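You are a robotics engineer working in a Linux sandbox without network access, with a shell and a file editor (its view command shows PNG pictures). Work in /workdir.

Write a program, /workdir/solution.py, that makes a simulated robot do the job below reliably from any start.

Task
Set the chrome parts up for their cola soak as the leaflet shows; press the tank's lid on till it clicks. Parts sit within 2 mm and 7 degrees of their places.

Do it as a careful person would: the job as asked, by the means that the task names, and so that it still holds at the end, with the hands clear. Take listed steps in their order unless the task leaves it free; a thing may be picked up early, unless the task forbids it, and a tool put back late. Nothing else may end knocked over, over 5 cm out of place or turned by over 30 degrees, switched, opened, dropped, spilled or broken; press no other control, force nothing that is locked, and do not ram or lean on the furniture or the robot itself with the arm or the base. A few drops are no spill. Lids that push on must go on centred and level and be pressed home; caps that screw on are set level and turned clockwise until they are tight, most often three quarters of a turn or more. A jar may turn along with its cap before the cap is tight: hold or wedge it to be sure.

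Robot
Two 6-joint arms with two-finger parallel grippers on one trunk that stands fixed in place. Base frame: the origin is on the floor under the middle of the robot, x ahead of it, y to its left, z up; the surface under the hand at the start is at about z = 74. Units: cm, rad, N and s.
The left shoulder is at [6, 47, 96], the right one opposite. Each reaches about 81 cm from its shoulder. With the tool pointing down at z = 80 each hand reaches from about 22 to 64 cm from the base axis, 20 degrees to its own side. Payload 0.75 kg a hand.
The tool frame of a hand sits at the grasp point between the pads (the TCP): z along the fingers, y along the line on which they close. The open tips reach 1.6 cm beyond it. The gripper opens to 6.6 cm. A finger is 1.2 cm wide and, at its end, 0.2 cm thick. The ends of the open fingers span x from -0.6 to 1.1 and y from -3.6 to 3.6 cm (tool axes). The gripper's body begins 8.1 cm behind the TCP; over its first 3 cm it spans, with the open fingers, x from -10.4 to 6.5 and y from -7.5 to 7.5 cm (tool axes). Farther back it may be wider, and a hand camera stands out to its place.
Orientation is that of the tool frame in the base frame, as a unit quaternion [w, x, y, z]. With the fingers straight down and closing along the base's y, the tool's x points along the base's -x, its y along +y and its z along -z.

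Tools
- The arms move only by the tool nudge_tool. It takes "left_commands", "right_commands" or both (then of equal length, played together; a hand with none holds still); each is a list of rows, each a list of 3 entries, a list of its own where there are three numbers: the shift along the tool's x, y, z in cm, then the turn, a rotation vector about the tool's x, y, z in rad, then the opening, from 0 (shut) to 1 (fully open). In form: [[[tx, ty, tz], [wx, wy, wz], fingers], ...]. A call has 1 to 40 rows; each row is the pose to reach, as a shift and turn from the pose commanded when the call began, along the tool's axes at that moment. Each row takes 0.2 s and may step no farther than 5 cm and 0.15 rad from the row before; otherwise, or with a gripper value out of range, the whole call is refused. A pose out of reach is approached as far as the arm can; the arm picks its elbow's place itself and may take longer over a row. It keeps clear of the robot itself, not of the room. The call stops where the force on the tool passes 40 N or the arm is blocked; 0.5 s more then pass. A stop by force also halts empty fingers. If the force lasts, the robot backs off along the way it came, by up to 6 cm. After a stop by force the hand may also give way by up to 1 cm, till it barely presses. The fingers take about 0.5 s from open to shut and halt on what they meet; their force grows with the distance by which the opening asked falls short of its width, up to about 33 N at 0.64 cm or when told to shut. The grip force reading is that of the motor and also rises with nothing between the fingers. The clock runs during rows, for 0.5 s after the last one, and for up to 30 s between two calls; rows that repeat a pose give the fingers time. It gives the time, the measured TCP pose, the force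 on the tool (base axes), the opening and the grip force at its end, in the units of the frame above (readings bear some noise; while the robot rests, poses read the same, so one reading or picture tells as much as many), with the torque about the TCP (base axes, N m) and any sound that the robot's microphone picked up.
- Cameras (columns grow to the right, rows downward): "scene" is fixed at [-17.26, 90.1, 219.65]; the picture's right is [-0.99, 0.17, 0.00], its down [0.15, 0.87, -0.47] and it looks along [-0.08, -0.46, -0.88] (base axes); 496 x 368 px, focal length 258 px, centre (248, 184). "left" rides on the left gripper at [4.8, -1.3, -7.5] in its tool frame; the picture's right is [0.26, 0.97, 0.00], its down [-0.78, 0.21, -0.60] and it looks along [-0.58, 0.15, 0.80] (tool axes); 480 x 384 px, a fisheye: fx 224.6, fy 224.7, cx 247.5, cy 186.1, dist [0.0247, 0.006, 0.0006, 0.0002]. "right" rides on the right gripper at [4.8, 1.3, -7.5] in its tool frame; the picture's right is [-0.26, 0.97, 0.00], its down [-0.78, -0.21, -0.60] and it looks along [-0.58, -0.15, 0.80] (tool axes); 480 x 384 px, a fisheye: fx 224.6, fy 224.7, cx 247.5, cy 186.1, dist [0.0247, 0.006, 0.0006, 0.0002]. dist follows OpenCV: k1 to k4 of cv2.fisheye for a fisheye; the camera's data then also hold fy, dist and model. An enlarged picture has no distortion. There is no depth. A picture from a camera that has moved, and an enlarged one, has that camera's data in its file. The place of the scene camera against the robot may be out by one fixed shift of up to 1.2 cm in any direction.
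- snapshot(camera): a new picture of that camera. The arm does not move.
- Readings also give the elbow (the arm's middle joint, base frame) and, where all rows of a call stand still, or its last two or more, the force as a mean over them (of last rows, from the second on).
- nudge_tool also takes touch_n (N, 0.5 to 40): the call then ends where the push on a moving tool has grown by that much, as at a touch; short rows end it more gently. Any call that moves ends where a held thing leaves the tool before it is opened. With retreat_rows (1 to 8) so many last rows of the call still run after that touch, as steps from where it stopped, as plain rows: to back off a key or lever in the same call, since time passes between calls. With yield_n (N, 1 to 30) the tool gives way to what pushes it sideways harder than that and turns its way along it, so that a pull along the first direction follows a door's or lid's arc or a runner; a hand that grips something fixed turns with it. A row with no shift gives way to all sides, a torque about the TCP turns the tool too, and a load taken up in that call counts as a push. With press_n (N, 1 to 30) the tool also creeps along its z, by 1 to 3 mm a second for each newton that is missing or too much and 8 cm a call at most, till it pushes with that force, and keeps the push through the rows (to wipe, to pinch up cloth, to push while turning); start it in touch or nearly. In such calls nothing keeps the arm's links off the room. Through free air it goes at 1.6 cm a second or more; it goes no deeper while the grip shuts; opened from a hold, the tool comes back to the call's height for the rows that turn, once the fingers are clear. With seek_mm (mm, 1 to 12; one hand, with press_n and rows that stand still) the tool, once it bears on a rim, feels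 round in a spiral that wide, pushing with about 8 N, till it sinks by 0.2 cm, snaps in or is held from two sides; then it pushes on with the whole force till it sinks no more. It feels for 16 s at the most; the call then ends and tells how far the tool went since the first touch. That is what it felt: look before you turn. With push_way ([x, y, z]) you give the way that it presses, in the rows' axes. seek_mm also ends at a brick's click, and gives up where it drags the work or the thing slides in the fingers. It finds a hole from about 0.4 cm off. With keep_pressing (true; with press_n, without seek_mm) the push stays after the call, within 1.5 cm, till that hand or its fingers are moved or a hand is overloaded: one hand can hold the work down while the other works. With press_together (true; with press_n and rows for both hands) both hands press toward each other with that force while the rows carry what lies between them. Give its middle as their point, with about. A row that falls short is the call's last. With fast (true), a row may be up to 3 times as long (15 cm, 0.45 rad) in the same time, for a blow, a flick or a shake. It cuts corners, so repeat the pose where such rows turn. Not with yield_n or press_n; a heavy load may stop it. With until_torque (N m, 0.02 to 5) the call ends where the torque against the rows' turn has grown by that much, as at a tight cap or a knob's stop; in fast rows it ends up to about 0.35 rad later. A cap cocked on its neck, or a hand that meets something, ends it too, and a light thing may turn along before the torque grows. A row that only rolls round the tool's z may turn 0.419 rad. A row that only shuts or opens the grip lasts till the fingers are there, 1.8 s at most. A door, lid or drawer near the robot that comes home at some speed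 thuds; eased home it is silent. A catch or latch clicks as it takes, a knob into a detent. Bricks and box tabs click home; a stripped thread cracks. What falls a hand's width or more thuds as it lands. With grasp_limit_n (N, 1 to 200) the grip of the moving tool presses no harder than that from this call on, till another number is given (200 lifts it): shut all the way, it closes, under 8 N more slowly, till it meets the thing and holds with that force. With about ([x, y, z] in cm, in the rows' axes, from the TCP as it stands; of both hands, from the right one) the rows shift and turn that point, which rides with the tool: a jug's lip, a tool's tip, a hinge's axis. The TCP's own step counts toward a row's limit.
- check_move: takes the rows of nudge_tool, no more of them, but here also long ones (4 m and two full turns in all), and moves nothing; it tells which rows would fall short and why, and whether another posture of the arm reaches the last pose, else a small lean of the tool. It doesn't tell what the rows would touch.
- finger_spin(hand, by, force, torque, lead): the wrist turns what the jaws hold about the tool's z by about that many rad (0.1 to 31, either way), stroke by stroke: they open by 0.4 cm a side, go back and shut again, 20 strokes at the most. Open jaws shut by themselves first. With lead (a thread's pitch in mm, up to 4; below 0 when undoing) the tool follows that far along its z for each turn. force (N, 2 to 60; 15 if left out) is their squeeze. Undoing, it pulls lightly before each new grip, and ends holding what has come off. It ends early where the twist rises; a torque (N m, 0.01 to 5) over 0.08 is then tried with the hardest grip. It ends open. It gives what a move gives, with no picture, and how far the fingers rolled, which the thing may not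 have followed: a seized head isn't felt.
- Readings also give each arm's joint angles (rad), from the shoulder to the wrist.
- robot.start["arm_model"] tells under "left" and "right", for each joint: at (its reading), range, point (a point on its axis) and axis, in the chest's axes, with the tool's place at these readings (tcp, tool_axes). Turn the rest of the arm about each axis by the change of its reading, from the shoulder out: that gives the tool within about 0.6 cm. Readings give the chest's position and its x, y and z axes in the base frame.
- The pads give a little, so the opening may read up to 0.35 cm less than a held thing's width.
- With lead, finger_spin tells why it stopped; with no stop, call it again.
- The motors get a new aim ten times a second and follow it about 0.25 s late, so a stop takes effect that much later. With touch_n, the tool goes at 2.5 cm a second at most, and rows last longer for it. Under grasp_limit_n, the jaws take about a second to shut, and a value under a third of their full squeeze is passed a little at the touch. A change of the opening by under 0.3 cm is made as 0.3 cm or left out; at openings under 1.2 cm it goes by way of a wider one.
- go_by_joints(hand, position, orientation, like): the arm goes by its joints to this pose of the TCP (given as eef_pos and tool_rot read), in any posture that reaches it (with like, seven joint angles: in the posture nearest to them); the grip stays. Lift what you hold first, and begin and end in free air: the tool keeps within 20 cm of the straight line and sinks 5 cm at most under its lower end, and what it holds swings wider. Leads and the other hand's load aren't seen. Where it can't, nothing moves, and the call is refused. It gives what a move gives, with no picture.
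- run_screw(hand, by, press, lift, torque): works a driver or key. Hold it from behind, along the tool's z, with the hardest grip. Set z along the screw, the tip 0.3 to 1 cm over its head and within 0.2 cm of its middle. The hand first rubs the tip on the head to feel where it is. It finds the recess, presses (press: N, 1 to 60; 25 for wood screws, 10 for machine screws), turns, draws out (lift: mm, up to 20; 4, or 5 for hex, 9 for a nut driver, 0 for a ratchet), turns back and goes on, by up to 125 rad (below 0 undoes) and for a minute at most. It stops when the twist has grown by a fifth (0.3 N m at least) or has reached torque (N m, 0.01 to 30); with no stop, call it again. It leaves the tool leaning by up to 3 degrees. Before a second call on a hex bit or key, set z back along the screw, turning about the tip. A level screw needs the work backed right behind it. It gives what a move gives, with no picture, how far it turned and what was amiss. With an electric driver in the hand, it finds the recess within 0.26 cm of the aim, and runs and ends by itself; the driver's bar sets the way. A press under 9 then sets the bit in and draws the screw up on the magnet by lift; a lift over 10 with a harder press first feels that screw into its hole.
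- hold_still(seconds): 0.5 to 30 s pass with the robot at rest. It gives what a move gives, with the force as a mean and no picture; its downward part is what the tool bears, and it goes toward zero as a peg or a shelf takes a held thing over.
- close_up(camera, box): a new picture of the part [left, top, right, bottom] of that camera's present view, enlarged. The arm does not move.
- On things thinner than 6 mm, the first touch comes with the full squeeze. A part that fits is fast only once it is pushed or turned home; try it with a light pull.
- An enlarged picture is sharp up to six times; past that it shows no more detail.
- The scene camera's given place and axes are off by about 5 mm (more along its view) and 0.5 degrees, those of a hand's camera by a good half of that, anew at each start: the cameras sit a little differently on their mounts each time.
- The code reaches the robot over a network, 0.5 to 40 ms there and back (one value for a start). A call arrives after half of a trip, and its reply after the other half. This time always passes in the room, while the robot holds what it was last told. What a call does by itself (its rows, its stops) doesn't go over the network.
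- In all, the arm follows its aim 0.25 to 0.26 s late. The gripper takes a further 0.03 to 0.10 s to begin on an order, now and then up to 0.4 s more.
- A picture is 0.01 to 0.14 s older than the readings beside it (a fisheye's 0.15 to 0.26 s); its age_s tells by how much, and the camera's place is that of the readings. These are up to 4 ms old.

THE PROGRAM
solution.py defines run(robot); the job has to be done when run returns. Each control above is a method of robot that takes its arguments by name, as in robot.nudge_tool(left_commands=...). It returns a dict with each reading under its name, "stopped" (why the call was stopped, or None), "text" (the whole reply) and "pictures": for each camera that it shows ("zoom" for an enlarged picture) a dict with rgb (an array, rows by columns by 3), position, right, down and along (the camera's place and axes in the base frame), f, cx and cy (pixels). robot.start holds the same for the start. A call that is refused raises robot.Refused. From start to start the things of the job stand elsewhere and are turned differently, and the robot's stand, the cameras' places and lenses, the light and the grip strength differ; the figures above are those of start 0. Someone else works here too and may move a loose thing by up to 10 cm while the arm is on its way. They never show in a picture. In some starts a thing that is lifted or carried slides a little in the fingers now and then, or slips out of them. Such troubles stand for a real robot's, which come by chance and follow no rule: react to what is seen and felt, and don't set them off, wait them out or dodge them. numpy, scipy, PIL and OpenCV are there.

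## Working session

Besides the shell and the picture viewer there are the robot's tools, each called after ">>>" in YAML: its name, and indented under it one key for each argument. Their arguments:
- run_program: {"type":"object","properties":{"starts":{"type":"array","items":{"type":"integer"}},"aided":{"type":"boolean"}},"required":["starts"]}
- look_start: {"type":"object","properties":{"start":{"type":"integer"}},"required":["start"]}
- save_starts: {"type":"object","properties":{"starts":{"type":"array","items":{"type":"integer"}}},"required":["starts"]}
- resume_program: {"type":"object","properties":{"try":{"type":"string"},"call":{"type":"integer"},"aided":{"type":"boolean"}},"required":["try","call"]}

Start 0 reads:
t: 0.0
left_eef_pos: [38.5, 15.95, 96.95]
left_tool_rot: [-0.006, 0.002, 1.0, 0.006]
left_force: [-0.3, 0.0, -0.2]
left_moment: [0.0, -0.02, -0.01]
left_opening: 6.6
left_grasp_force: 0.0
left_joint angles: [0.763, 0.346, 0.0, 1.401, 0.0, 1.41, 0.757]
left_elbow: [17.4, 36.1, 122.21]
right_eef_pos: [32.78, -12.98, 105.81]
right_tool_rot: [-0.004, -0.004, 1.0, -0.004]
right_force: [-0.5, 0.3, -0.1]
right_moment: [0.01, 0.0, 0.01]
right_opening: 6.6
right_grasp_force: 0.1
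right_joint angles: [0.902, 0.265, 0.0, 1.225, 0.003, 1.663, 0.895]
right_elbow: [14.5, -36.3, 123.41]
chest position: [-0.01, -0.01, 96.0]
chest axes: [[1.0, 0.0004, 0.0], [-0.0004, 1.0, 0.0], [0.0, 0.0, 1.0]]
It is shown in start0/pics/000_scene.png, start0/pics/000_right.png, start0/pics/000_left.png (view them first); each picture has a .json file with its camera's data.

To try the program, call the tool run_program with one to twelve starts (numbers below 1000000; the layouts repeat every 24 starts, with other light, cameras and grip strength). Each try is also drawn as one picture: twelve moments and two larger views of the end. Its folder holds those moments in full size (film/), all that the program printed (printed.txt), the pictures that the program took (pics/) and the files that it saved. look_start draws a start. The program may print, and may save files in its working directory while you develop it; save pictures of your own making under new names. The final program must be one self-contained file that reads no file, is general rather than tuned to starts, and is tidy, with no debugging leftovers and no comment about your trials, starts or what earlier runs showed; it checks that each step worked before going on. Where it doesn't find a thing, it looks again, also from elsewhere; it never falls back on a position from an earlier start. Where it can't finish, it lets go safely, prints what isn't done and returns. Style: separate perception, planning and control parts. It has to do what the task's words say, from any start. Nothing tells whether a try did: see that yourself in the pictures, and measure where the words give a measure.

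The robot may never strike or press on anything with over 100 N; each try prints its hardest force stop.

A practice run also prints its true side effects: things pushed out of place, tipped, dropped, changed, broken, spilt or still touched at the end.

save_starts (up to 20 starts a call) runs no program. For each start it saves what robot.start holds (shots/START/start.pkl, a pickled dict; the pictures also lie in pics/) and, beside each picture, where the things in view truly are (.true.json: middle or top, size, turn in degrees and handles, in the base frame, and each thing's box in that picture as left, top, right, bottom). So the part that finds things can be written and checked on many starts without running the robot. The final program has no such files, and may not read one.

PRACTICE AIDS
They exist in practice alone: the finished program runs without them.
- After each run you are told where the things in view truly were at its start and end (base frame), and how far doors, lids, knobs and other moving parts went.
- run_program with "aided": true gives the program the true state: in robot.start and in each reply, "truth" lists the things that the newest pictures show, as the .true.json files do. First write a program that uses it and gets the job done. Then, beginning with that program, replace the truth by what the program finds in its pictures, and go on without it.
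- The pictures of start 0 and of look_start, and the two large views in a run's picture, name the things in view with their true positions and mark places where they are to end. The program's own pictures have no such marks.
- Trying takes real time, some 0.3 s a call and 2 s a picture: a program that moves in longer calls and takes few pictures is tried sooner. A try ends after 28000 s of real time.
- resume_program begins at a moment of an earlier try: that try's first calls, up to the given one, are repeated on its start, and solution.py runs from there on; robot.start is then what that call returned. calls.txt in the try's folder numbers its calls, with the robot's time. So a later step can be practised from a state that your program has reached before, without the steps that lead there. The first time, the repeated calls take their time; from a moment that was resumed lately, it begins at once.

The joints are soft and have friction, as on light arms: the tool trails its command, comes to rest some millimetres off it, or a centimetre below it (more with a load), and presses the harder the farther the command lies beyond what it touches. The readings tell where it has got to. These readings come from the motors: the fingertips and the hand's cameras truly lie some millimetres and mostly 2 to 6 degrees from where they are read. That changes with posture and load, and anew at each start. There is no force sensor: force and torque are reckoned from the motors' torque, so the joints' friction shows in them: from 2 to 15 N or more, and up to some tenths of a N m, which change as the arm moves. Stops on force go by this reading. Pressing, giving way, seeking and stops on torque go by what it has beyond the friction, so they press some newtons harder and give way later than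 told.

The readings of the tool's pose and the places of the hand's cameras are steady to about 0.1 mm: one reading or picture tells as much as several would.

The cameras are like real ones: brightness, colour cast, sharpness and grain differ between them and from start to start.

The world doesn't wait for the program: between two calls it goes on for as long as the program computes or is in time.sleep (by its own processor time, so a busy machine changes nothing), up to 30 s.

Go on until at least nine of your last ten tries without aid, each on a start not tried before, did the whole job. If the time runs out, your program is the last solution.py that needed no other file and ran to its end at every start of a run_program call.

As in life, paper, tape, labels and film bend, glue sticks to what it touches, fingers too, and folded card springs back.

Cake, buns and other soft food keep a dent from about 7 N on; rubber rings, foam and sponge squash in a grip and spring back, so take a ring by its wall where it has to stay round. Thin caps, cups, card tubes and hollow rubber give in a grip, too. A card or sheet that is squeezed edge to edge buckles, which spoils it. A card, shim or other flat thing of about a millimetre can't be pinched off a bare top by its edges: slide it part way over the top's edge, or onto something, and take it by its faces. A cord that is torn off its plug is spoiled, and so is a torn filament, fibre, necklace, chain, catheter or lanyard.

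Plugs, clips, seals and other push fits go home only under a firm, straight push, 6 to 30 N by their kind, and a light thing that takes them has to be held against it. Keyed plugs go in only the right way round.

```bash
cd /workdir; ls -laR . | head -50; nproc; free -g; python3 -c "import cv2, numpy, scipy; print(cv2.__version__, numpy.__version__, scipy.__version__)"; python3 --version; for f in start0/pics/*.json; do echo $f; cat $f; echo; done
```

```text
.:
total 16
drwxr-xr-x  4 agent agent 4096 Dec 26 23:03 .
drwxr-xr-x 22 root  root  4096 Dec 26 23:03 ..
drwxr-xr-x  2 agent agent 4096 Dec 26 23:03 pics
drwxr-xr-x  3 agent agent 4096 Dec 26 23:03 start0

./pics:
total 8
drwxr-xr-x 2 agent agent 4096 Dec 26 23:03 .
drwxr-xr-x 4 agent agent 4096 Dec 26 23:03 ..

./start0:
total 12
drwxr-xr-x 3 agent agent 4096 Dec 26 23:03 .
drwxr-xr-x 4 agent agent 4096 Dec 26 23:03 ..
drwxr-xr-x 2 agent agent 4096 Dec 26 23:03 pics

./start0/pics:
total 900
drwxr-xr-x 2 agent agent   4096 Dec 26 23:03 .
drwxr-xr-x 3 agent agent   4096 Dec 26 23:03 ..
-rw-r--r-- 1 agent agent    268 Jan  1  1970 000_left.json
-rw-r--r-- 1 agent agent 294108 Jan  1  1970 000_left.png
-rw-r--r-- 1 agent agent    271 Jan  1  1970 000_right.json
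-rw-r--r-- 1 agent agent 294808 Jan  1  1970 000_right.png
-rw-r--r-- 1 agent agent    194 Jan  1  1970 000_scene.json
-rw-r--r-- 1 agent agent 310825 Jan  1  1970 000_scene.png
2
               total        used        free      shared  buff/cache   available
Mem:               3           0           3           0           0           3
Swap:              0           0           0
4.12.0 2.3.5 1.16.1
Python 3.13.15
start0/pics/000_left.json
{"position": [33.72, 14.55, 104.33], "right": [-0.2532, 0.9673, 0.0143], "down": [0.7832, 0.1963, 0.59], "along": [0.5679, 0.1607, -0.8073], "f": 224.6, "cx": 247.5, "cy": 186.1, "fy": 224.7, "dist": [0.0247, 0.006, 0.0006, 0.0002], "model": "fisheye", "age_s": 0.213}
start0/pics/000_right.json
{"position": [27.97, -11.64, 113.3], "right": [0.2493, 0.9683, -0.0106], "down": [0.7827, -0.1951, 0.591], "along": [0.5702, -0.1557, -0.8066], "f": 224.6, "cx": 247.5, "cy": 186.1, "fy": 224.7, "dist": [0.0247, 0.006, 0.0006, 0.0002], "model": "fisheye", "age_s": 0.205}
start0/pics/000_scene.json
{"position": [-17.26, 90.1, 219.65], "right": [-0.9854, 0.1703, 0.0], "down": [0.1503, 0.8698, -0.4699], "along": [-0.08, -0.4631, -0.8827], "f": 257.5, "cx": 248.0, "cy": 184.0, "age_s": 0.091}
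```

View /workdir/start0/pics/000_scene.png

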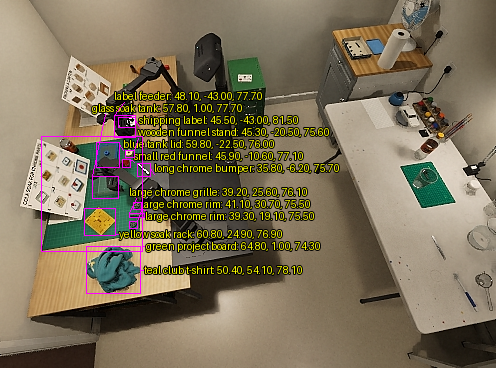

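View /workdir/start0/pics/000_right.png

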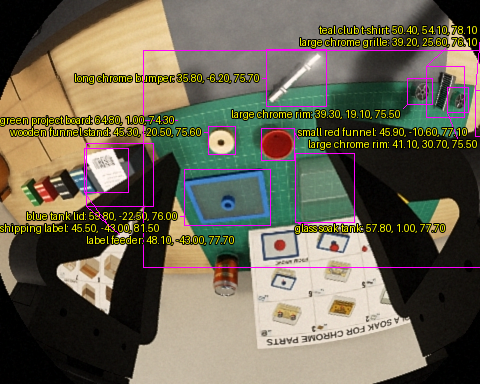

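View /workdir/start0/pics/000_left.png

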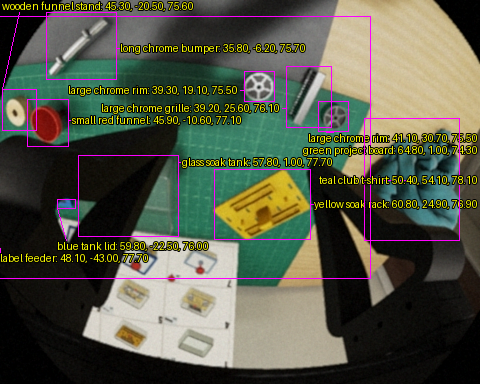

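>>> save_starts:
  starts: [0,1,2,3,4,5,6,7,8,9,10,11]

```text
shots/0: start.pkl, pics/000_scene.true.json, pics/000_right.true.json, pics/000_left.true.json
shots/1: start.pkl, pics/000_scene.true.json, pics/000_right.true.json, pics/000_left.true.json
shots/2: start.pkl, pics/000_scene.true.json, pics/000_right.true.json, pics/000_left.true.json
shots/3: start.pkl, pics/000_scene.true.json, pics/000_right.true.json, pics/000_left.true.json
shots/4: start.pkl, pics/000_scene.true.json, pics/000_right.true.json, pics/000_left.true.json
shots/5: start.pkl, pics/000_scene.true.json, pics/000_right.true.json, pics/000_left.true.json
shots/6: start.pkl, pics/000_scene.true.json, pics/000_right.true.json, pics/000_left.true.json
shots/7: start.pkl, pics/000_scene.true.json, pics/000_right.true.json, pics/000_left.true.json
shots/8: start.pkl, pics/000_scene.true.json, pics/000_right.true.json, pics/000_left.true.json
shots/9: start.pkl, pics/000_scene.true.json, pics/000_right.true.json, pics/000_left.true.json
shots/10: start.pkl, pics/000_scene.true.json, pics/000_right.true.json, pics/000_left.true.json
shots/11: start.pkl, pics/000_scene.true.json, pics/000_right.true.json, pics/000_left.true.json
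```

```bash
cd /workdir; cat > solution.py <<'EOF'
import pickle
def run(robot):
    s = robot.start
    print({k: v for k, v in s.items() if k not in ('pictures',)})
    r = robot.close_up(camera='scene', box=[30,130,100,230])
    print(r['text'])
    print({k:(v if k!='rgb' else v.shape) for k,v in r['pictures']['zoom'].items()})
    r = robot.close_up(camera='right', box=[240,220,420,360])
    print(r['text'])
    print({k:(v if k!='rgb' else v.shape) for k,v in r['pictures']['zoom'].items()})
    r = robot.close_up(camera='left', box=[80,240,250,380])
    r = robot.close_up(camera='scene', box=[70,130,170,250])
    r = robot.snapshot(camera='left')
    print(r)
EOF
```

```text
(no output)
```

>>> run_program:
  starts: [0]
  aided: true

```text
start 0: the program ran to its end; ended at 0 s after 5 calls; force stops 0; side effects: none; picture: runs/002_start0/film.png
truly, at the start (base frame, cm): yellow soak rack middle [60.8, 24.9, 76.9], turned 136.0 degrees; large chrome rim middle [41.1, 30.7, 75.5], turned -96.0 degrees; large chrome rim middle [39.3, 19.1, 75.5], turned -61.0 degrees; large chrome grille middle [39.2, 25.6, 76.1], turned 170.0 degrees; long chrome bumper middle [35.8, -6.2, 75.7], turned -53.0 degrees; small red funnel middle [45.9, -10.6, 77.1], turned 8.0 degrees; blue tank lid middle [59.8, -22.5, 76.0], turned -90.0 degrees; glass soak tank middle [57.8, 1.0, 77.7], turned -90.0 degrees; wooden funnel stand middle [45.3, -20.5, 75.6], turned -90.0 degrees; green project board middle [64.8, 1.0, 74.3], turned -90.0 degrees; shipping label middle [45.5, -43.0, 81.5], turned -90.0 degrees; label feeder middle [48.1, -43.0, 77.7], turned -90.0 degrees; teal club t-shirt middle [50.4, 54.1, 78.1], its own corners (two of the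 hem, then the upper outer ends) [[36.9, 58.5, 74.2], [50.5, 55.9, 74.1], [41.9, 46.5, 74.3], [43.5, 62.0, 74.1]], the middle of its top edge [64.4, 53.2, 74.9], 13% lying open
truly, at the end (base frame, cm): yellow soak rack middle [60.8, 24.9, 76.9], turned 136.0 degrees; large chrome rim middle [41.1, 30.7, 75.5], turned -96.0 degrees; large chrome rim middle [39.3, 19.1, 75.5], turned -61.0 degrees; large chrome grille middle [39.2, 25.6, 76.1], turned 170.0 degrees; long chrome bumper middle [35.8, -6.2, 75.7], turned -53.0 degrees; small red funnel middle [45.9, -10.6, 77.1], turned 8.0 degrees; blue tank lid middle [59.8, -22.5, 76.0], turned -90.0 degrees; glass soak tank middle [57.8, 1.0, 77.7], turned -90.0 degrees; wooden funnel stand middle [45.3, -20.5, 75.6], turned -90.0 degrees; green project board middle [64.8, 1.0, 74.3], turned -90.0 degrees; shipping label middle [45.5, -43.0, 81.5], turned -90.0 degrees; label feeder middle [48.1, -43.0, 77.7], turned -90.0 degrees; teal club t-shirt middle [50.4, 54.1, 78.1], its own corners (two of the hem, then the upper outer ends) [[36.9, 58.5, 74.2], [50.5, 55.9, 74.1], [41.9, 46.5, 74.3], [43.5, 62.0, 74.1]], the middle of its top edge [64.4, 53.2, 74.9], 13% lying open
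: -53.0, 'tilt': 6, 'foot_top_z': [74.0, 77.5]}, {'name': 'small red funnel', 'centre': [45.9, -10.6, 77.1], 'size': [5.4, 5.4, 5.1], 'yaw': 8.0, 'tilt': 0, 'foot_top_z': [74.6, 79.7]}, {'name': 'blue tank lid', 'centre': [59.8, -22.5, 76.0], 'size': [17.1, 13.1, 2.8], 'yaw': -90.0, 'tilt': 0, 'foot_top_z': [74.6, 77.4]}, {'name': 'glass soak tank', 'centre': [57.8, 1.0, 77.7], 'size': [16.4, 12.4, 6.2], 'yaw': -90.0, 'tilt': 0, 'foot_top_z': [74.6, 80.8]}, {'name': 'wooden funnel stand', 'centre': [45.3, -20.5, 75.6], 'size': [4.8, 4.6, 2.0], 'yaw': -90.0, 'tilt': 0, 'foot_top_z': [74.6, 76.6]}, {'name': 'green project board', 'centre': [64.8, 1.0, 74.3], 'size': [72.0, 54.0, 0.6], 'yaw': -90.0, 'tilt': 0, 'foot_top_z': [74.0, 74.6]}, {'name': 'shipping label', 'centre': [45.5, -43.0, 81.5], 'size': [7.6, 11.4, 0.0], 'yaw': -90.0, 'tilt': 0, 'foot_top_z': [81.4, 81.6]}, {'name': 'label feeder', 'centre': [48.1, -43.0, 77.7], 'size': [12.0, 11.8, 7.5], 'yaw': -90.0, 'tilt': 0, 'foot_top_z': [74.0, 81.5]}, {'name': 'teal club t-shirt', 'centre': [50.4, 54.1, 78.1], 'corners': [[36.5, 58.3, 75.2], [49.0, 42.8, 76.9], [64.5, 54.0, 74.2], [50.9, 66.1, 74.7]], 'top_z': 88.1, 'own_corners': [[36.9, 58.5, 74.2], [50.5, 55.9, 74.1], [41.9, 46.5, 74.3], [43.5, 62.0, 74.1]], 'lies_open': 0.13, 'neck': [64.4, 53.2, 74.9]}], 'pictures': {'left': {'position': array([ 33.73,  14.54, 104.33]), 'right': array([-0.2528,  0.9674,  0.0143]), 'down': array([0.7832, 0.196 , 0.59  ]), 'along': array([ 0.568 ,  0.1604, -0.8073]), 'f': 224.6, 'cx': 247.5, 'cy': 186.1, 'fy': 224.7, 'dist': array([0.0247, 0.006 , 0.0006, 0.0002]), 'model': 'fisheye', 'age_s': 0.199, 'rgb': array([[[1, 0, 0],
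        [1, 0, 0],
        [0, 0, 0],
        ...,
        [0, 0, 0],
        [0, 0, 0],
        [1, 0, 0]],

       [[4, 3, 1],
        [4, 2, 3],
        [1, 1, 2],
        ...,
        [0, 1, 1],
        [0, 0, 0],
        [0, 0, 0]],

       [[3, 1, 1],
        [3, 3, 0],
        [2, 1, 0],
        ...,
        [2, 2, 2],
        [2, 0, 0],
        [5, 0, 1]],

       ...,

       [[0, 1, 0],
        [0, 0, 0],
        [0, 0, 0],
        ...,
        [0, 0, 0],
        [0, 1, 0],
        [0, 0, 0]],

       [[0, 0, 0],
        [3, 1, 1],
        [1, 0, 0],
        ...,
        [0, 0, 0],
        [0, 0, 0],
        [0, 0, 0]],

       [[2, 2, 3],
        [2, 0, 2],
        [1, 0, 3],
        ...,
        [0, 0, 0],
        [3, 2, 0],
        [0, 0, 0]]], shape=(384, 480, 3), dtype=uint8)}}}
```

```bash
cd /workdir; find runs -type f | head -50; cut -c1-6000 runs/002_start0/printed.txt | head -60; cat runs/002_start0/calls.txt; cat shots/0/pics/000_scene.true.json
```

```text
runs/002_start0/film/01_0s.png
runs/002_start0/film/11_0s.png
runs/002_start0/film/09_0s.png
runs/002_start0/film/03_0s.png
runs/002_start0/film/06_0s.png
runs/002_start0/film/02_0s.png
runs/002_start0/film/00_0s.png
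runs/002_start0/film/04_0s.png
runs/002_start0/film/10_0s.png
runs/002_start0/film/08_0s.png
runs/002_start0/film/07_0s.png
runs/002_start0/film/05_0s.png
runs/002_start0/calls.txt
runs/002_start0/solution.py
runs/002_start0/printed.txt
runs/002_start0/pics/004_zoom.png
runs/002_start0/pics/000_scene.png
runs/002_start0/pics/003_zoom.json
runs/002_start0/pics/000_left.json
runs/002_start0/pics/000_left.png
runs/002_start0/pics/002_zoom.json
runs/002_start0/pics/000_scene.json
runs/002_start0/pics/000_right.png
runs/002_start0/pics/001_zoom.png
runs/002_start0/pics/001_zoom.json
runs/002_start0/pics/004_zoom.json
runs/002_start0/pics/005_left.json
runs/002_start0/pics/005_left.png
runs/002_start0/pics/003_zoom.png
runs/002_start0/pics/002_zoom.png
runs/002_start0/pics/000_right.json
runs/002_start0/film.png
{'stopped': None, 'text': 't: 0.0\nleft_eef_pos: [38.5, 15.95, 96.95]\nleft_tool_rot: [-0.006, 0.002, 1.0, 0.006]\nleft_force: [-0.3, 0.0, -0.2]\nleft_moment: [0.0, -0.02, -0.01]\nleft_opening: 6.6\nleft_grasp_force: 0.0\nleft_joint angles: [0.763, 0.346, 0.0, 1.401, 0.0, 1.41, 0.757]\nleft_elbow: [17.4, 36.1, 122.21]\nright_eef_pos: [32.78, -12.98, 105.81]\nright_tool_rot: [-0.004, -0.004, 1.0, -0.004]\nright_force: [-0.5, 0.3, -0.1]\nright_moment: [0.01, 0.0, 0.01]\nright_opening: 6.6\nright_grasp_force: 0.1\nright_joint angles: [0.902, 0.265, 0.0, 1.225, 0.003, 1.663, 0.895]\nright_elbow: [14.5, -36.3, 123.41]\nchest position: [-0.01, -0.01, 96.0]\nchest axes: [[1.0, 0.0004, 0.0], [-0.0004, 1.0, 0.0], [0.0, 0.0, 1.0]]', 't': 0.0, 'left_eef_pos': [38.5, 15.95, 96.95], 'left_tool_rot': [-0.006, 0.002, 1.0, 0.006], 'left_force': [-0.3, 0.0, -0.2], 'left_moment': [0.0, -0.02, -0.01], 'left_opening': 6.6, 'left_grasp_force': 0.0, 'left_joint angles': [0.763, 0.346, 0.0,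 1.401, 0.0, 1.41, 0.757], 'left_elbow': [17.4, 36.1, 122.21], 'right_eef_pos': [32.78, -12.98, 105.81], 'right_tool_rot': [-0.004, -0.004, 1.0, -0.004], 'right_force': [-0.5, 0.3, -0.1], 'right_moment': [0.01, 0.0, 0.01], 'right_opening': 6.6, 'right_grasp_force': 0.1, 'right_joint angles': [0.902, 0.265, 0.0, 1.225, 0.003, 1.663, 0.895], 'right_elbow': [14.5, -36.3, 123.41], 'chest position': [-0.01, -0.01, 96.0], 'chest axes': [[1.0, 0.0004, 0.0], [-0.0004, 1.0, 0.0], [0.0, 0.0, 1.0]], 'truth': [{'name': 'yellow soak rack', 'centre': [60.8, 24.9, 76.9], 'size': [15.0, 11.0, 4.6], 'yaw': 136.0, 'tilt': 0, 'foot_top_z': [74.6, 79.2]}, {'name': 'large chrome rim', 'centre': [41.1, 30.7, 75.5], 'size': [3.6, 3.4, 1.8], 'yaw': -96.0, 'tilt': 0, 'foot_top_z': [74.6, 76.4]}, {'name': 'large chrome rim', 'centre': [39.3, 19.1, 75.5], 'size': [3.6, 3.4, 1.8], 'yaw': -61.0, 'tilt': 0, 'foot_top_z': [74.6, 76.4]}, {'name': 'large chrome grille', 'centre': [39.2, 25.6, 76.1], 'size': [7.6, 1.2, 3.0], 'yaw': 170.0, 'tilt': 0, 'foot_top_z': [74.6, 77.6]}, {'name': 'long chrome bumper', 'centre': [35.8, -6.2, 75.7], 'size': [11.2, 1.4, 2.7], 'yaw': -53.0, 'tilt': 6, 'foot_top_z': [74.0, 77.5]}, {'name': 'small red funnel', 'centre': [45.9, -10.6, 77.1], 'size': [5.4, 5.4, 5.1], 'yaw': 8.0, 'tilt': 0, 'foot_top_z': [74.6, 79.7]}, {'name': 'blue tank lid', 'centre': [59.8, -22.5, 76.0], 'size': [17.1, 13.1, 2.8], 'yaw': -90.0, 'tilt': 0, 'foot_top_z': [74.6, 77.4]}, {'name': 'glass soak tank', 'centre': [57.8, 1.0, 77.7], 'size': [16.4, 12.4, 6.2], 'yaw': -90.0, 'tilt': 0, 'foot_top_z': [74.6, 80.8]}, {'name': 'wooden funnel stand', 'centre': [45.3, -20.5, 75.6], 'size': [4.8, 4.6, 2.0], 'yaw': -90.0, 'tilt': 0, 'foot_top_z': [74.6, 76.6]}, {'name': 'green project board', 'centre': [64.8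, 1.0, 74.3], 'size': [72.0, 54.0, 0.6], 'yaw': -90.0, 'tilt': 0, 'foot_top_z': [74.0, 74.6]}, {'name': 'shipping label', 'centre': [45.5, -43.0, 81.5], 'size': [7.6, 11.4, 0.0], 'yaw': -90.0, 'tilt': 0, 'foot_top_z': [81.4, 81.6]}, {'name': 'label feeder', 'centre': [48.1, -43.0, 77.7], 'size': [12.0, 11.8, 7.5], 'yaw': -90.0, 'tilt': 0, 'foot_top_z': [74.0, 81.5]}, {'name': 'teal club t-shirt', 'centre': [50.4, 54.1, 78.1], 'corners': [[36.5, 58.3, 75.2], [49.0, 42.8, 76.9], [64.5, 54.0, 74.2], [50.9, 66.1, 74.7]], 'top_z': 88.1, 'own_corners': [[36.9, 58.5, 74.2], [50.5, 55.9, 74.1], [41.9, 46.5, 74.3], [43.5, 62.0, 74.1]], 'lies_open': 0.13, 'neck': [64.4, 53.2, 74.9]}], 'arm_model': {'left': {'at': [0.76271, 0.34575, 0.0, 1.40185, 0.0, 1.41075, 0.75835], 'range': [[-3.05433, 3.05433], [-1.81514, 1.22173], [0.0, 0.0], [0.03491, 3.10669], [-3.05433, 3.05433], [-1.8326, 2.19911], [-3.05433, 3.05433]], 'point': [[6.0, 47.0, -4.8], [6.0, 47.0, 0.0], [6.0, 47.0, 0.0], [17.4, 36.1, 26.21], [31.64, 22.5, 22.69], [38.75, 15.7, 20.93], [38.63, 15.82, 10.45]], 'axis': [[0.0, 0.0, -1.0], [0.6909, 0.723, 0.0], [0.0, 0.0, 0.0], [0.6909, 0.723, 0.0], [-0.7117, 0.6801, 0.176], [0.6909, 0.723, 0.0], [0.0122, -0.0116, 0.9999]], 'slides': [False, False, False, False, False, False, False], 'tcp': [38.52, 15.93, 0.95], 'tool_axes': [[-0.9999, 0.0035, 0.0115], [0.0037, 0.9999, 0.0116], [-0.0114, 0.0116, -0.9999]]}, 'right': {'at': [0.90234, 0.26599, 0.0, 1.22487, 0.00279, 1.664, 0.8957], 'range': [[-3.05433, 3.05433], [-1.81514, 1.22173], [0.0, 0.0], [0.03491, 3.10669], [-3.05433, 3.05433], [-1.8326, 2.19911], [-3.05433, 3.05433]], 'point': [[6.0, -47.0, -4.8], [6.0, -47.0, 0.0], [6.0, -47.0, 0.0], [14.45, -36.3, 27.38], [26.81, -20.66, 28.98], [32.98, -12.84, 29.78], [32.88, -12.93, 19.31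]], 'axis': [[0.0, 0.0, 1.0], [-0.7847, 0.6198, 0.0], [0.0, 0.0, 0.0], [-0.7847, 0.6198, 0.0], [0.6178, 0.7822, 0.08], [-0.7849, 0.6197, 0.0027], [-0.0103, -0.0087, -0.9999]], 'slides': [False, False, False, False, False, False, False], 'tcp': [32.79, -13.01, 9.81], 'tool_axes': [[-0.9999, -0.0059, 0.0096], [-0.006, 0.9999, -0.0086], [-0.0095, -0.0087, -0.9999]]}}}
3.68 times; it has an f, cx and cy of its own
{'position': array([-17.26,  90.1 , 219.65]), 'right': array([-0.9854,  0.1703,  0.    ]), 'down': array([ 0.1503,  0.8698, -0.4699]), 'along': array([-0.08  , -0.4631, -0.8827]), 'f': 947.5, 'cx': 912.6, 'cy': 198.7, 'age_s': 0.045, 'rgb': (368, 496, 3)}
1.67 times; it has an f, cx and cy of its own
{'position': array([ 27.97, -11.65, 113.3 ]), 'right': array([ 0.2496,  0.9682, -0.0106]), 'down': array([ 0.7827, -0.1953,  0.591 ]), 'along': array([ 0.5702, -0.1559, -0.8066]), 'f': 375.8, 'cx': 15.4, 'cy': -22.8, 'age_s': 0.188, 'rgb': (480, 480, 3)}
{'stopped': None, 'text': 'taken', 'taken': '', 'truth': [{'name': 'yellow soak rack', 'centre': [60.8, 24.9, 76.9], 'size': [15.0, 11.0, 4.6], 'yaw': 136.0, 'tilt': 0, 'foot_top_z': [74.6, 79.2]}, {'name': 'large chrome rim', 'centre': [41.1, 30.7, 75.5], 'size': [3.6, 3.4, 1.8], 'yaw': -96.0, 'tilt': 0, 'foot_top_z': [74.6, 76.4]}, {'name': 'large chrome rim', 'centre': [39.3, 19.1, 75.5], 'size': [3.6, 3.4, 1.8], 'yaw': -61.0, 'tilt': 0, 'foot_top_z': [74.6, 76.4]}, {'name': 'large chrome grille', 'centre': [39.2, 25.6, 76.1], 'size': [7.6, 1.2, 3.0], 'yaw': 170.0, 'tilt': 0, 'foot_top_z': [74.6, 77.6]}, {'name': 'long chrome bumper', 'centre': [35.8, -6.2, 75.7], 'size': [11.2, 1.4, 2.7], 'yaw': -53.0, 'tilt': 6, 'foot_top_z': [74.0, 77.5]}, {'name': 'small red funnel', 'centre': [45.9, -10.6, 77.1], 'size': [5.4,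 5.4, 5.1], 'yaw': 8.0, 'tilt': 0, 'foot_top_z': [74.6, 79.7]}, {'name': 'blue tank lid', 'centre': [59.8, -22.5, 76.0], 'size': [17.1, 13.1, 2.8], 'yaw': -90.0, 'tilt': 0, 'foot_top_z': [74.6, 77.4]}, {'name': 'glass soak tank', 'centre': [57.8, 1.0, 77.7], 'size': [16.4, 12.4, 6.2], 'yaw': -90.0, 'tilt': 0, 'foot_top_z': [74.6, 80.8]}, {'name': 'wooden funnel stand', 'centre': [45.3, -20.5, 75.6], 'size': [4.8, 4.6, 2.0], 'yaw': -90.0, 'tilt': 0, 'foot_top_z': [74.6, 76.6]}, {'name': 'green project board', 'centre': [64.8, 1.0, 74.3], 'size': [72.0, 54.0, 0.6], 'yaw': -90.0, 'tilt': 0, 'foot_top_z': [74.0, 74.6]}, {'name': 'shipping label', 'centre': [45.5, -43.0, 81.5], 'size': [7.6, 11.4, 0.0], 'yaw': -90.0, 'tilt': 0, 'foot_top_z': [81.4, 81.6]}, {'name': 'label feeder', 'centre': [48.1, -43.0, 77.7], 'size': [12.0, 11.8, 7.5], 'yaw': -90.0, 'tilt': 0, 'foot_top_z': [74.0, 81.5]}, {'name': 'teal club t-shirt', 'centre': [50.4, 54.1, 78.1], 'corners': [[36.5, 58.3, 75.2], [49.0, 42.8, 76.9], [64.5, 54.0, 74.2], [50.9, 66.1, 74.7]], 'top_z': 88.1, 'own_corners': [[36.9, 58.5, 74.2], [50.5, 55.9, 74.1], [41.9, 46.5, 74.3], [43.5, 62.0, 74.1]], 'lies_open': 0.13, 'neck': [64.4, 53.2, 74.9]}], 'pictures': {'left': {'position': array([ 33.73,  14.54, 104.33]), 'right': array([-0.2528,  0.9674,  0.0143]), 'down': array([0.7832, 0.196 , 0.59  ]), 'along': array([ 0.568 ,  0.1604, -0.8073]), 'f': 224.6, 'cx': 247.5, 'cy': 186.1, 'fy': 224.7, 'dist': array([0.0247, 0.006 , 0.0006, 0.0002]), 'model': 'fisheye', 'age_s': 0.199, 'rgb': array([[[1, 0, 0],
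        [1, 0, 0],
        [0, 0, 0],
        ...,
        [0, 0, 0],
        [0, 0, 0],
        [1, 0, 0]],

       [[4, 3, 1],
        [4, 2, 3],
        [1, 1, 2],
        ...,
        [0, 1, 1],
        [0, 0, 0],
        [0, 0, 0]],

       [[3, 1, 1],
        [3, 3, 0],
        [2, 1, 0],
        ...,
        [2, 2, 2],
        [2, 0, 0],
        [5, 0, 1]],

       ...,

       [[0, 1, 0],
        [0, 0, 0],
        [0, 0, 0],
        ...,
        [0, 0, 0],
        [0, 1, 0],
        [0, 0, 0]],

       [[0, 0, 0],
        [3, 1, 1],
        [1, 0, 0],
        ...,
        [0, 0, 0],
        [0, 0, 0],
        [0, 0, 0]],

       [[2, 2, 3],
        [2, 0, 2],
        [1, 0, 3],
        ...,
        [0, 0, 0],
        [3, 2, 0],
        [0, 0, 0]]], shape=(384, 480, 3), dtype=uint8)}}}
1 0.0 s close_up
2 0.1 s close_up
3 0.1 s close_up
4 0.1 s close_up
5 0.1 s snapshot
{"time_s": 0.0, "things": [{"name": "yellow soak rack", "centre": [60.8, 24.9, 76.9], "size": [15.0, 11.0, 4.6], "yaw": 136.0, "tilt": 0, "foot_top_z": [74.6, 79.2], "box": [84, 208, 115, 235]}, {"name": "large chrome rim", "centre": [41.1, 30.7, 75.5], "size": [3.6, 3.4, 1.8], "yaw": -96.0, "tilt": 0, "foot_top_z": [74.6, 76.4], "box": [129, 221, 137, 228]}, {"name": "large chrome rim", "centre": [39.3, 19.1, 75.5], "size": [3.6, 3.4, 1.8], "yaw": -61.0, "tilt": 0, "foot_top_z": [74.6, 76.4], "box": [133, 202, 141, 209]}, {"name": "large chrome grille", "centre": [39.2, 25.6, 76.1], "size": [7.6, 1.2, 3.0], "yaw": 170.0, "tilt": 0, "foot_top_z": [74.6, 77.6], "box": [129, 213, 144, 217]}, {"name": "long chrome bumper", "centre": [35.8, -6.2, 75.7], "size": [11.2, 1.4, 2.7], "yaw": -53.0, "tilt": 6, "foot_top_z": [74.0, 77.5], "box": [137, 163, 150, 176]}, {"name": "small red funnel", "centre": [45.9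, -10.6, 77.1], "size": [5.4, 5.4, 5.1], "yaw": 8.0, "tilt": 0, "foot_top_z": [74.6, 79.7], "box": [122, 159, 130, 167]}, {"name": "blue tank lid", "centre": [59.8, -22.5, 76.0], "size": [17.1, 13.1, 2.8], "yaw": -90.0, "tilt": 0, "foot_top_z": [74.6, 77.4], "box": [96, 142, 119, 167]}, {"name": "glass soak tank", "centre": [57.8, 1.0, 77.7], "size": [16.4, 12.4, 6.2], "yaw": -90.0, "tilt": 0, "foot_top_z": [74.6, 80.8], "box": [92, 176, 118, 198]}, {"name": "wooden funnel stand", "centre": [45.3, -20.5, 75.6], "size": [4.8, 4.6, 2.0], "yaw": -90.0, "tilt": 0, "foot_top_z": [74.6, 76.6], "box": [125, 150, 134, 157]}, {"name": "green project board", "centre": [64.8, 1.0, 74.3], "size": [72.0, 54.0, 0.6], "yaw": -90.0, "tilt": 0, "foot_top_z": [74.0, 74.6], "box": [41, 136, 142, 251]}, {"name": "shipping label", "centre": [45.5, -43.0, 81.5], "size": [7.6, 11.4, 0.0], "yaw": -90.0, "tilt": 0, "foot_top_z": [81.4, 81.6], "box": [118, 117, 135, 127]}, {"name": "label feeder", "centre": [48.1, -43.0, 77.7], "size": [12.0, 11.8, 7.5], "yaw": -90.0, "tilt": 0, "foot_top_z": [74.0, 81.5], "box": [114, 115, 135, 137]}, {"name": "teal club t-shirt", "centre": [50.4, 54.1, 78.1], "corners": [[36.5, 58.3, 75.2], [49.0, 42.8, 76.9], [64.5, 54.0, 74.2], [50.9, 66.1, 74.7]], "top_z": 88.1, "own_corners": [[36.9, 58.5, 74.2], [50.5, 55.9, 74.1], [41.9, 46.5, 74.3], [43.5, 62.0, 74.1]], "lies_open": 0.13, "neck": [64.4, 53.2, 74.9], "box": [86, 246, 140, 293]}]}
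```

View /workdir/runs/002_start0/film.png

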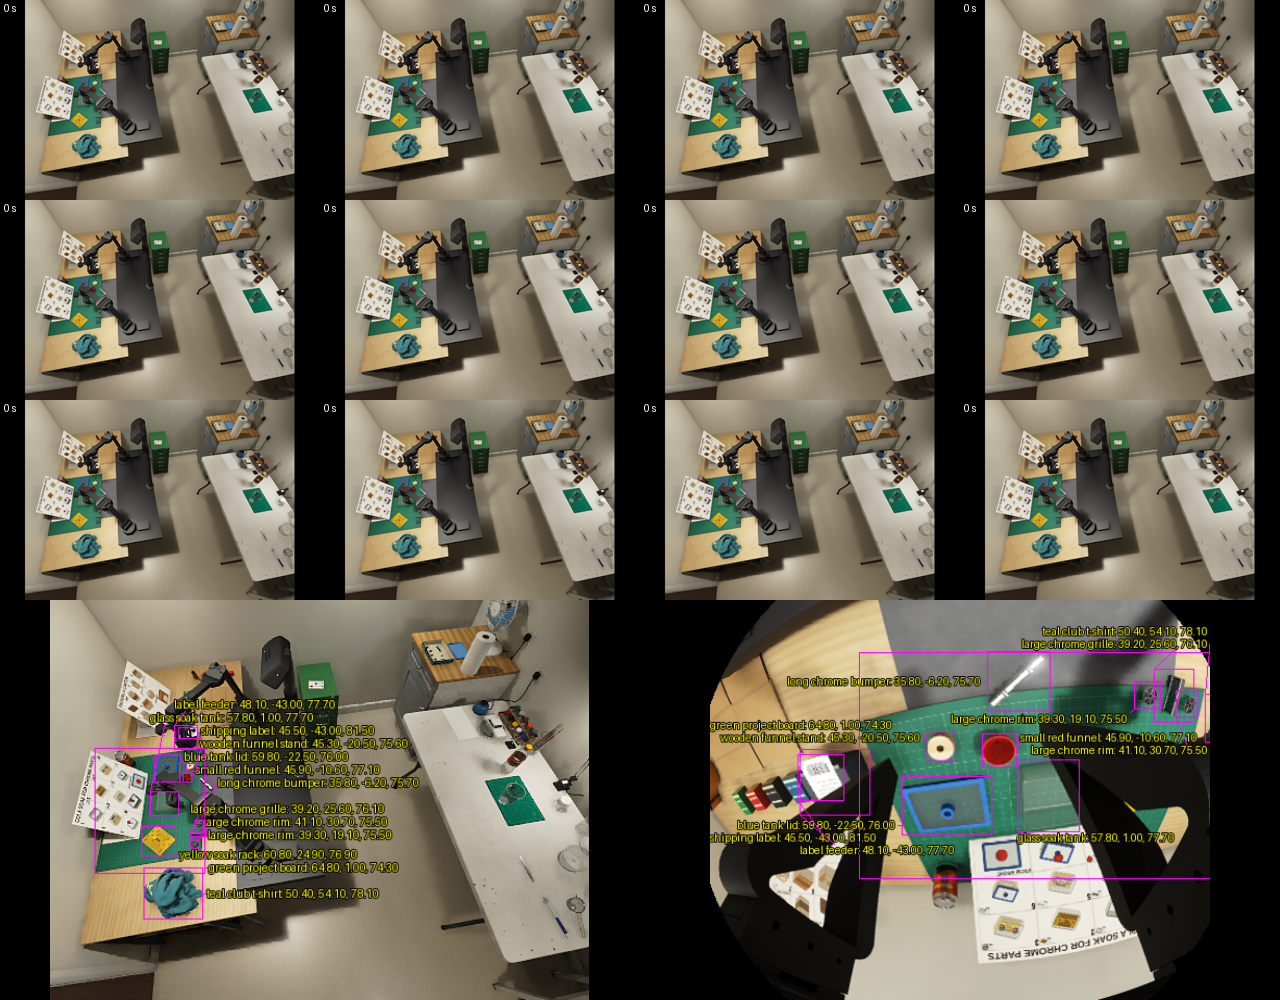

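```bash
cd /workdir; mkdir -p v; python3 -c "
from PIL import Image
a=[Image.open(f'runs/002_start0/pics/00{i}_zoom.png') for i in (1,2,3,4)]
W=Image.new('RGB',(1000,960))
W.paste(a[0].rotate(-90,expand=True),(0,0));W.paste(a[1].rotate(180),(500,0));W.paste(a[2].rotate(180),(0,480));W.paste(a[3],(500,480))
W.save('v/a.png')"
python3 - <<'EOF'
import json
for s in range(12):
    t=json.load(open(f'/workdir/shots/{s}/pics/000_scene.true.json'))['things']
    print(s, '; '.join(f"{x['name'].split()[-1]} {x['centre']} {x.get('yaw')} t{x.get('tilt')}" + (f" {x.get('size')}" if s<3 else '') for x in t if x['name'].split()[-1] in 'rack rim grille bumper funnel lid tank stand board'), [x['name'] for x in t if x['name'].split()[-1] not in 'rack rim grille bumper funnel lid tank stand board'])
EOF
```

```text
0 rack [60.8, 24.9, 76.9] 136.0 t0 [15.0, 11.0, 4.6]; rim [41.1, 30.7, 75.5] -96.0 t0 [3.6, 3.4, 1.8]; rim [39.3, 19.1, 75.5] -61.0 t0 [3.6, 3.4, 1.8]; grille [39.2, 25.6, 76.1] 170.0 t0 [7.6, 1.2, 3.0]; bumper [35.8, -6.2, 75.7] -53.0 t6 [11.2, 1.4, 2.7]; funnel [45.9, -10.6, 77.1] 8.0 t0 [5.4, 5.4, 5.1]; lid [59.8, -22.5, 76.0] -90.0 t0 [17.1, 13.1, 2.8]; tank [57.8, 1.0, 77.7] -90.0 t0 [16.4, 12.4, 6.2]; stand [45.3, -20.5, 75.6] -90.0 t0 [4.8, 4.6, 2.0]; board [64.8, 1.0, 74.3] -90.0 t0 [72.0, 54.0, 0.6] ['shipping label', 'label feeder', 'teal club t-shirt']
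1 rack [59.3, 18.5, 76.9] -90.0 t0 [15.0, 11.0, 4.6]; rim [49.2, 27.9, 75.5] -169.0 t0 [3.6, 3.4, 1.8]; rim [38.7, 18.4, 75.5] -177.0 t0 [3.6, 3.4, 1.8]; grille [35.4, -6.1, 75.9] 166.0 t6 [7.6, 1.2, 3.0]; bumper [39.2, -13.9, 75.9] -27.0 t0 [11.2, 1.4, 2.7]; funnel [45.3, -25.5, 77.3] -90.0 t0 [5.4, 5.4, 5.1]; lid [61.3, -26.5, 76.0] 74.0 t0 [17.1, 13.1, 2.8]; stand [45.3, -25.5, 75.6] -90.0 t0 [4.8, 4.6, 2.0]; tank [57.8, -4.0, 77.7] -90.0 t0 [16.4, 12.4, 6.2]; board [64.8, -4.0, 74.3] -90.0 t0 [72.0, 54.0, 0.6] ['shipping label']
2 rack [61.8, 17.7, 76.9] 178.0 t0 [15.0, 11.0, 4.6]; rim [41.0, 27.3, 75.5] 54.0 t0 [3.6, 3.4, 1.8]; rim [45.1, 6.3, 75.5] 105.0 t0 [3.6, 3.4, 1.8]; grille [50.3, 22.8, 76.1] 93.0 t0 [7.6, 1.2, 3.0]; bumper [35.8, 4.6, 75.8] -141.0 t5 [11.2, 1.4, 2.7]; funnel [35.1, -4.9, 76.5] 63.0 t0 [5.4, 5.4, 5.1]; lid [60.9, -29.5, 76.0] 72.0 t0 [17.1, 13.1, 2.8]; stand [45.3, -25.5, 75.6] -90.0 t0 [4.8, 4.6, 2.0]; tank [57.8, -4.0, 77.7] -90.0 t0 [16.4, 12.4, 6.2] ['shipping label']
3 rack [58.1, 18.5, 76.9] 92.0 t0; rim [60.9, 31.0, 75.5] 119.0 t0; rim [47.7, 27.6, 75.5] -166.0 t0; grille [45.6, -10.8, 76.1] 104.0 t0; bumper [39.3, -14.0, 75.9] -92.0 t0; funnel [37.9, 9.8, 77.1] -51.0 t0; lid [61.1, -24.8, 76.0] 93.0 t0; stand [45.3, -20.5, 75.6] -90.0 t0; tank [57.8, 1.0, 77.7] -90.0 t0 ['shipping label', 'label feeder']
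4 rack [59.3, 23.5, 76.9] -90.0 t0; rim [50.7, 35.1, 75.5] -15.0 t0; rim [42.4, 20.4, 75.5] 116.0 t0; grille [41.6, 13.6, 76.1] 14.0 t0; bumper [35.9, -2.2, 75.8] -153.0 t5; funnel [36.6, -16.3, 76.5] 47.0 t0; lid [58.0, -24.4, 76.0] -4.0 t0; stand [45.3, -20.5, 75.6] -90.0 t0; tank [57.8, 1.0, 77.7] -90.0 t0 ['shipping label', 'label feeder']
5 rack [61.4, 18.3, 76.9] -81.0 t0; rim [41.8, 33.2, 75.3] -4.0 t13; rim [33.4, 21.6, 74.9] -74.0 t0; grille [36.3, 0.3, 75.9] -5.0 t7; bumper [42.2, -14.5, 75.9] -32.0 t0; funnel [35.4, -28.8, 75.6] 82.0 t63; lid [59.8, -27.5, 76.0] -90.0 t0; stand [45.3, -25.5, 75.6] -90.0 t0; tank [57.8, -4.0, 77.7] -90.0 t0; board [64.8, -4.0, 74.3] -90.0 t0 ['shipping label', 'label feeder']
6 rack [59.3, 23.5, 76.9] -90.0 t0; rim [42.9, 28.2, 75.5] -135.0 t0; rim [46.9, 5.7, 75.5] -151.0 t0; grille [31.4, -2.0, 75.5] -108.0 t0; bumper [41.2, -4.9, 75.9] 149.0 t0; funnel [37.1, -23.7, 76.5] -119.0 t0; lid [59.8, -22.5, 76.0] -90.0 t0; stand [45.3, -20.5, 75.6] -90.0 t0; tank [57.8, 1.0, 77.7] -90.0 t0; board [64.8, 1.0, 74.3] -90.0 t0 ['shipping label', 'label feeder']
7 rack [59.3, 23.5, 76.9] -90.0 t0; rim [49.7, 28.3, 75.5] 21.0 t0; rim [62.8, 12.7, 75.5] 5.0 t0; grille [30.2, 22.5, 75.5] -90.0 t0; bumper [44.3, -8.9, 75.9] -166.0 t0; funnel [38.3, 0.4, 77.1] -80.0 t0; lid [58.5, -22.5, 76.0] 1.0 t0; stand [45.3, -20.5, 75.6] -90.0 t0; tank [57.8, 1.0, 77.7] -90.0 t0; board [64.8, 1.0, 74.3] -90.0 t0 ['shipping label', 'label feeder']
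8 rack [35.4, 12.3, 76.7] 94.0 t4; rim [40.0, 28.2, 75.5] 76.0 t0; rim [61.5, 14.4, 75.5] 45.0 t0; grille [43.2, -4.4, 76.1] -77.0 t0; bumper [38.2, -10.9, 75.9] 104.0 t0; funnel [36.8, -24.9, 76.5] 156.0 t0; lid [61.0, -23.3, 76.0] 179.0 t0; stand [45.3, -25.5, 75.6] -90.0 t0; tank [57.8, -4.0, 77.7] -90.0 t0 ['shipping label']
9 rack [60.8, 25.1, 76.9] -115.0 t0; rim [52.4, 41.7, 75.5] -89.0 t0; rim [29.5, 13.4, 74.9] 142.0 t0; grille [42.1, -2.9, 76.1] 172.0 t0; bumper [34.7, -15.2, 74.7] -107.0 t90; funnel [38.6, 6.9, 77.1] 81.0 t0; lid [59.0, -15.4, 76.0] -108.0 t0; stand [45.3, -15.5, 75.6] -90.0 t0; tank [57.8, 6.0, 77.7] -90.0 t0; board [64.8, 6.0, 74.3] -90.0 t0 ['shipping label', 'label feeder']
10 rack [35.4, 11.7, 76.7] 88.0 t4; rim [49.0, 30.5, 75.5] -78.0 t0; rim [36.3, -6.6, 75.2] 12.0 t11; grille [55.8, 17.3, 76.1] 76.0 t0; bumper [36.5, -17.1, 75.8] -67.0 t9; funnel [44.8, -0.3, 77.1] -7.0 t0; lid [58.9, -21.7, 76.0] 76.0 t0; stand [45.3, -20.5, 75.6] -90.0 t0; tank [57.8, 1.0, 77.7] -90.0 t0; board [64.8, 1.0, 74.3] -90.0 t0 ['shipping label', 'label feeder']
11 rack [60.5, 32.2, 76.9] -117.0 t0; rim [41.7, 39.9, 75.5] 5.0 t0; rim [45.4, -2.8, 75.5] 166.0 t0; grille [36.1, 2.7, 75.5] 74.0 t0; bumper [38.8, -9.0, 75.9] -173.0 t0; funnel [38.2, -18.6, 77.1] -96.0 t0; lid [59.8, -17.5, 76.0] -90.0 t0; stand [45.3, -15.5, 75.6] -90.0 t0; tank [57.8, 6.0, 77.7] -90.0 t0 ['shipping label', 'label feeder', 'blue rim set box', 'brown carton left top flap', 'brown carton left wall']
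```

View /workdir/v/a.png

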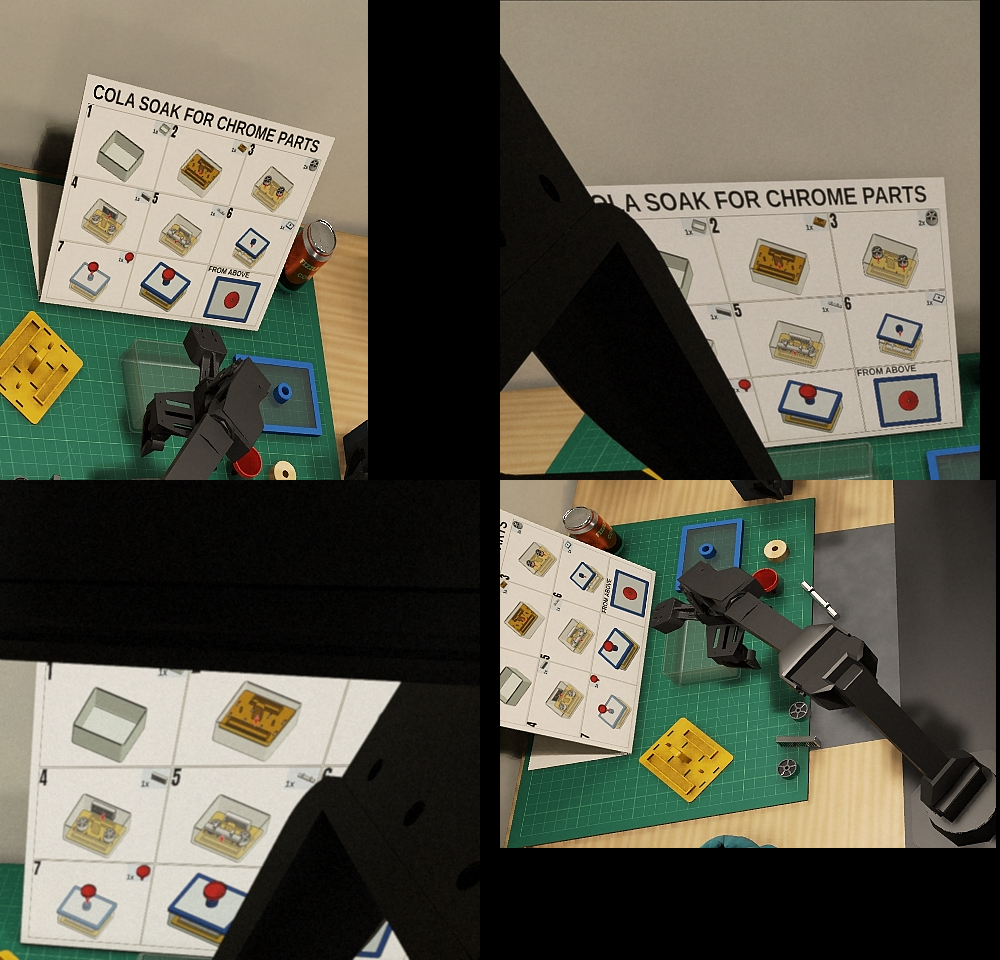

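```bash
cd /workdir; cat > base_dev.py <<'EOF'
import numpy as np, time, pickle, cv2
from scipy.spatial.transform import Rotation as Rot
def quat2R(q): return Rot.from_quat([q[1],q[2],q[3],q[0]]).as_matrix()
def R2quat(R):
    q=Rot.from_matrix(R).as_quat(); return [q[3],q[0],q[1],q[2]]
DOWN=np.diag([-1.,1,-1])
def Rz(a): return Rot.from_euler('z',a,degrees=True).as_matrix()
def Ry(a): return Rot.from_euler('y',a,degrees=True).as_matrix()
def Rx(a): return Rot.from_euler('x',a,degrees=True).as_matrix()
class Arm:
    def __init__(s,robot,side):
        s.robot,s.side=robot,side; s.upd(robot.start); s.open=1.0
    def upd(s,r):
        s.r=r; s.p=np.array(r[s.side+'_eef_pos']); s.R=quat2R(r[s.side+'_tool_rot'])
    def move(s,p,R,op=None,step=3.0,rstep=0.12,**kw):
        if op is not None: s.open=op
        while True:
            d=s.R.T@(np.array(p,float)-s.p); w=Rot.from_matrix(s.R.T@R).as_rotvec()
            n=max(1,int(np.ceil(max(np.linalg.norm(d)/step,np.linalg.norm(w)/rstep))))
            rows=[[list(d*i/n),list(w*i/n),s.open] for i in range(1,min(n,40)+1)]
            r=s.robot.nudge_tool(**{s.side+'_commands':rows},**kw); s.upd(r)
            if n<=40 or r['stopped']: break
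        print(s.side,'->',np.round(p,2),'got',s.p,'dR',np.round(np.degrees(Rot.from_matrix(s.R@R.T).as_rotvec()),2),r['stopped'],list(r.get('pictures',{})),'F',r[s.side+'_force'],'t',r['t'])
        return r
def proj(c,P):
    d=np.asarray(P,float)-c['position']; x,y,z=d@c['right'],d@c['down'],d@c['along']
    if c.get('model')=='fisheye':
        r=np.hypot(x,y); th=np.arctan2(r,z); k=c['dist']; td=th*(1+k[0]*th**2+k[1]*th**4+k[2]*th**6+k[3]*th**8)
        return np.stack([c['cx']+c['f']*td*x/r,c['cy']+c['fy']*td*y/r],-1)
    return np.stack([c['cx']+c['f']*x/z,c['cy']+c['f']*y/z],-1)
EOF
cat base_dev.py > solution.py; cat >> solution.py <<'EOF'
def run(robot):
    L=Arm(robot,'left'); Rr=Arm(robot,'right')
    Rr.move([32,-35,105],DOWN)
    r=L.move([58,3,100],Ry(-25)@Rz(-10)@DOWN)
    print(r['text'])
    r=robot.snapshot(camera='left')
    for b in ([150,100,250,200],[230,100,330,200],[150,180,250,280],[230,180,330,280]):
        robot.close_up(camera='left',box=b)
    robot.snapshot(camera='scene')
EOF
```

```text
(no output)
```

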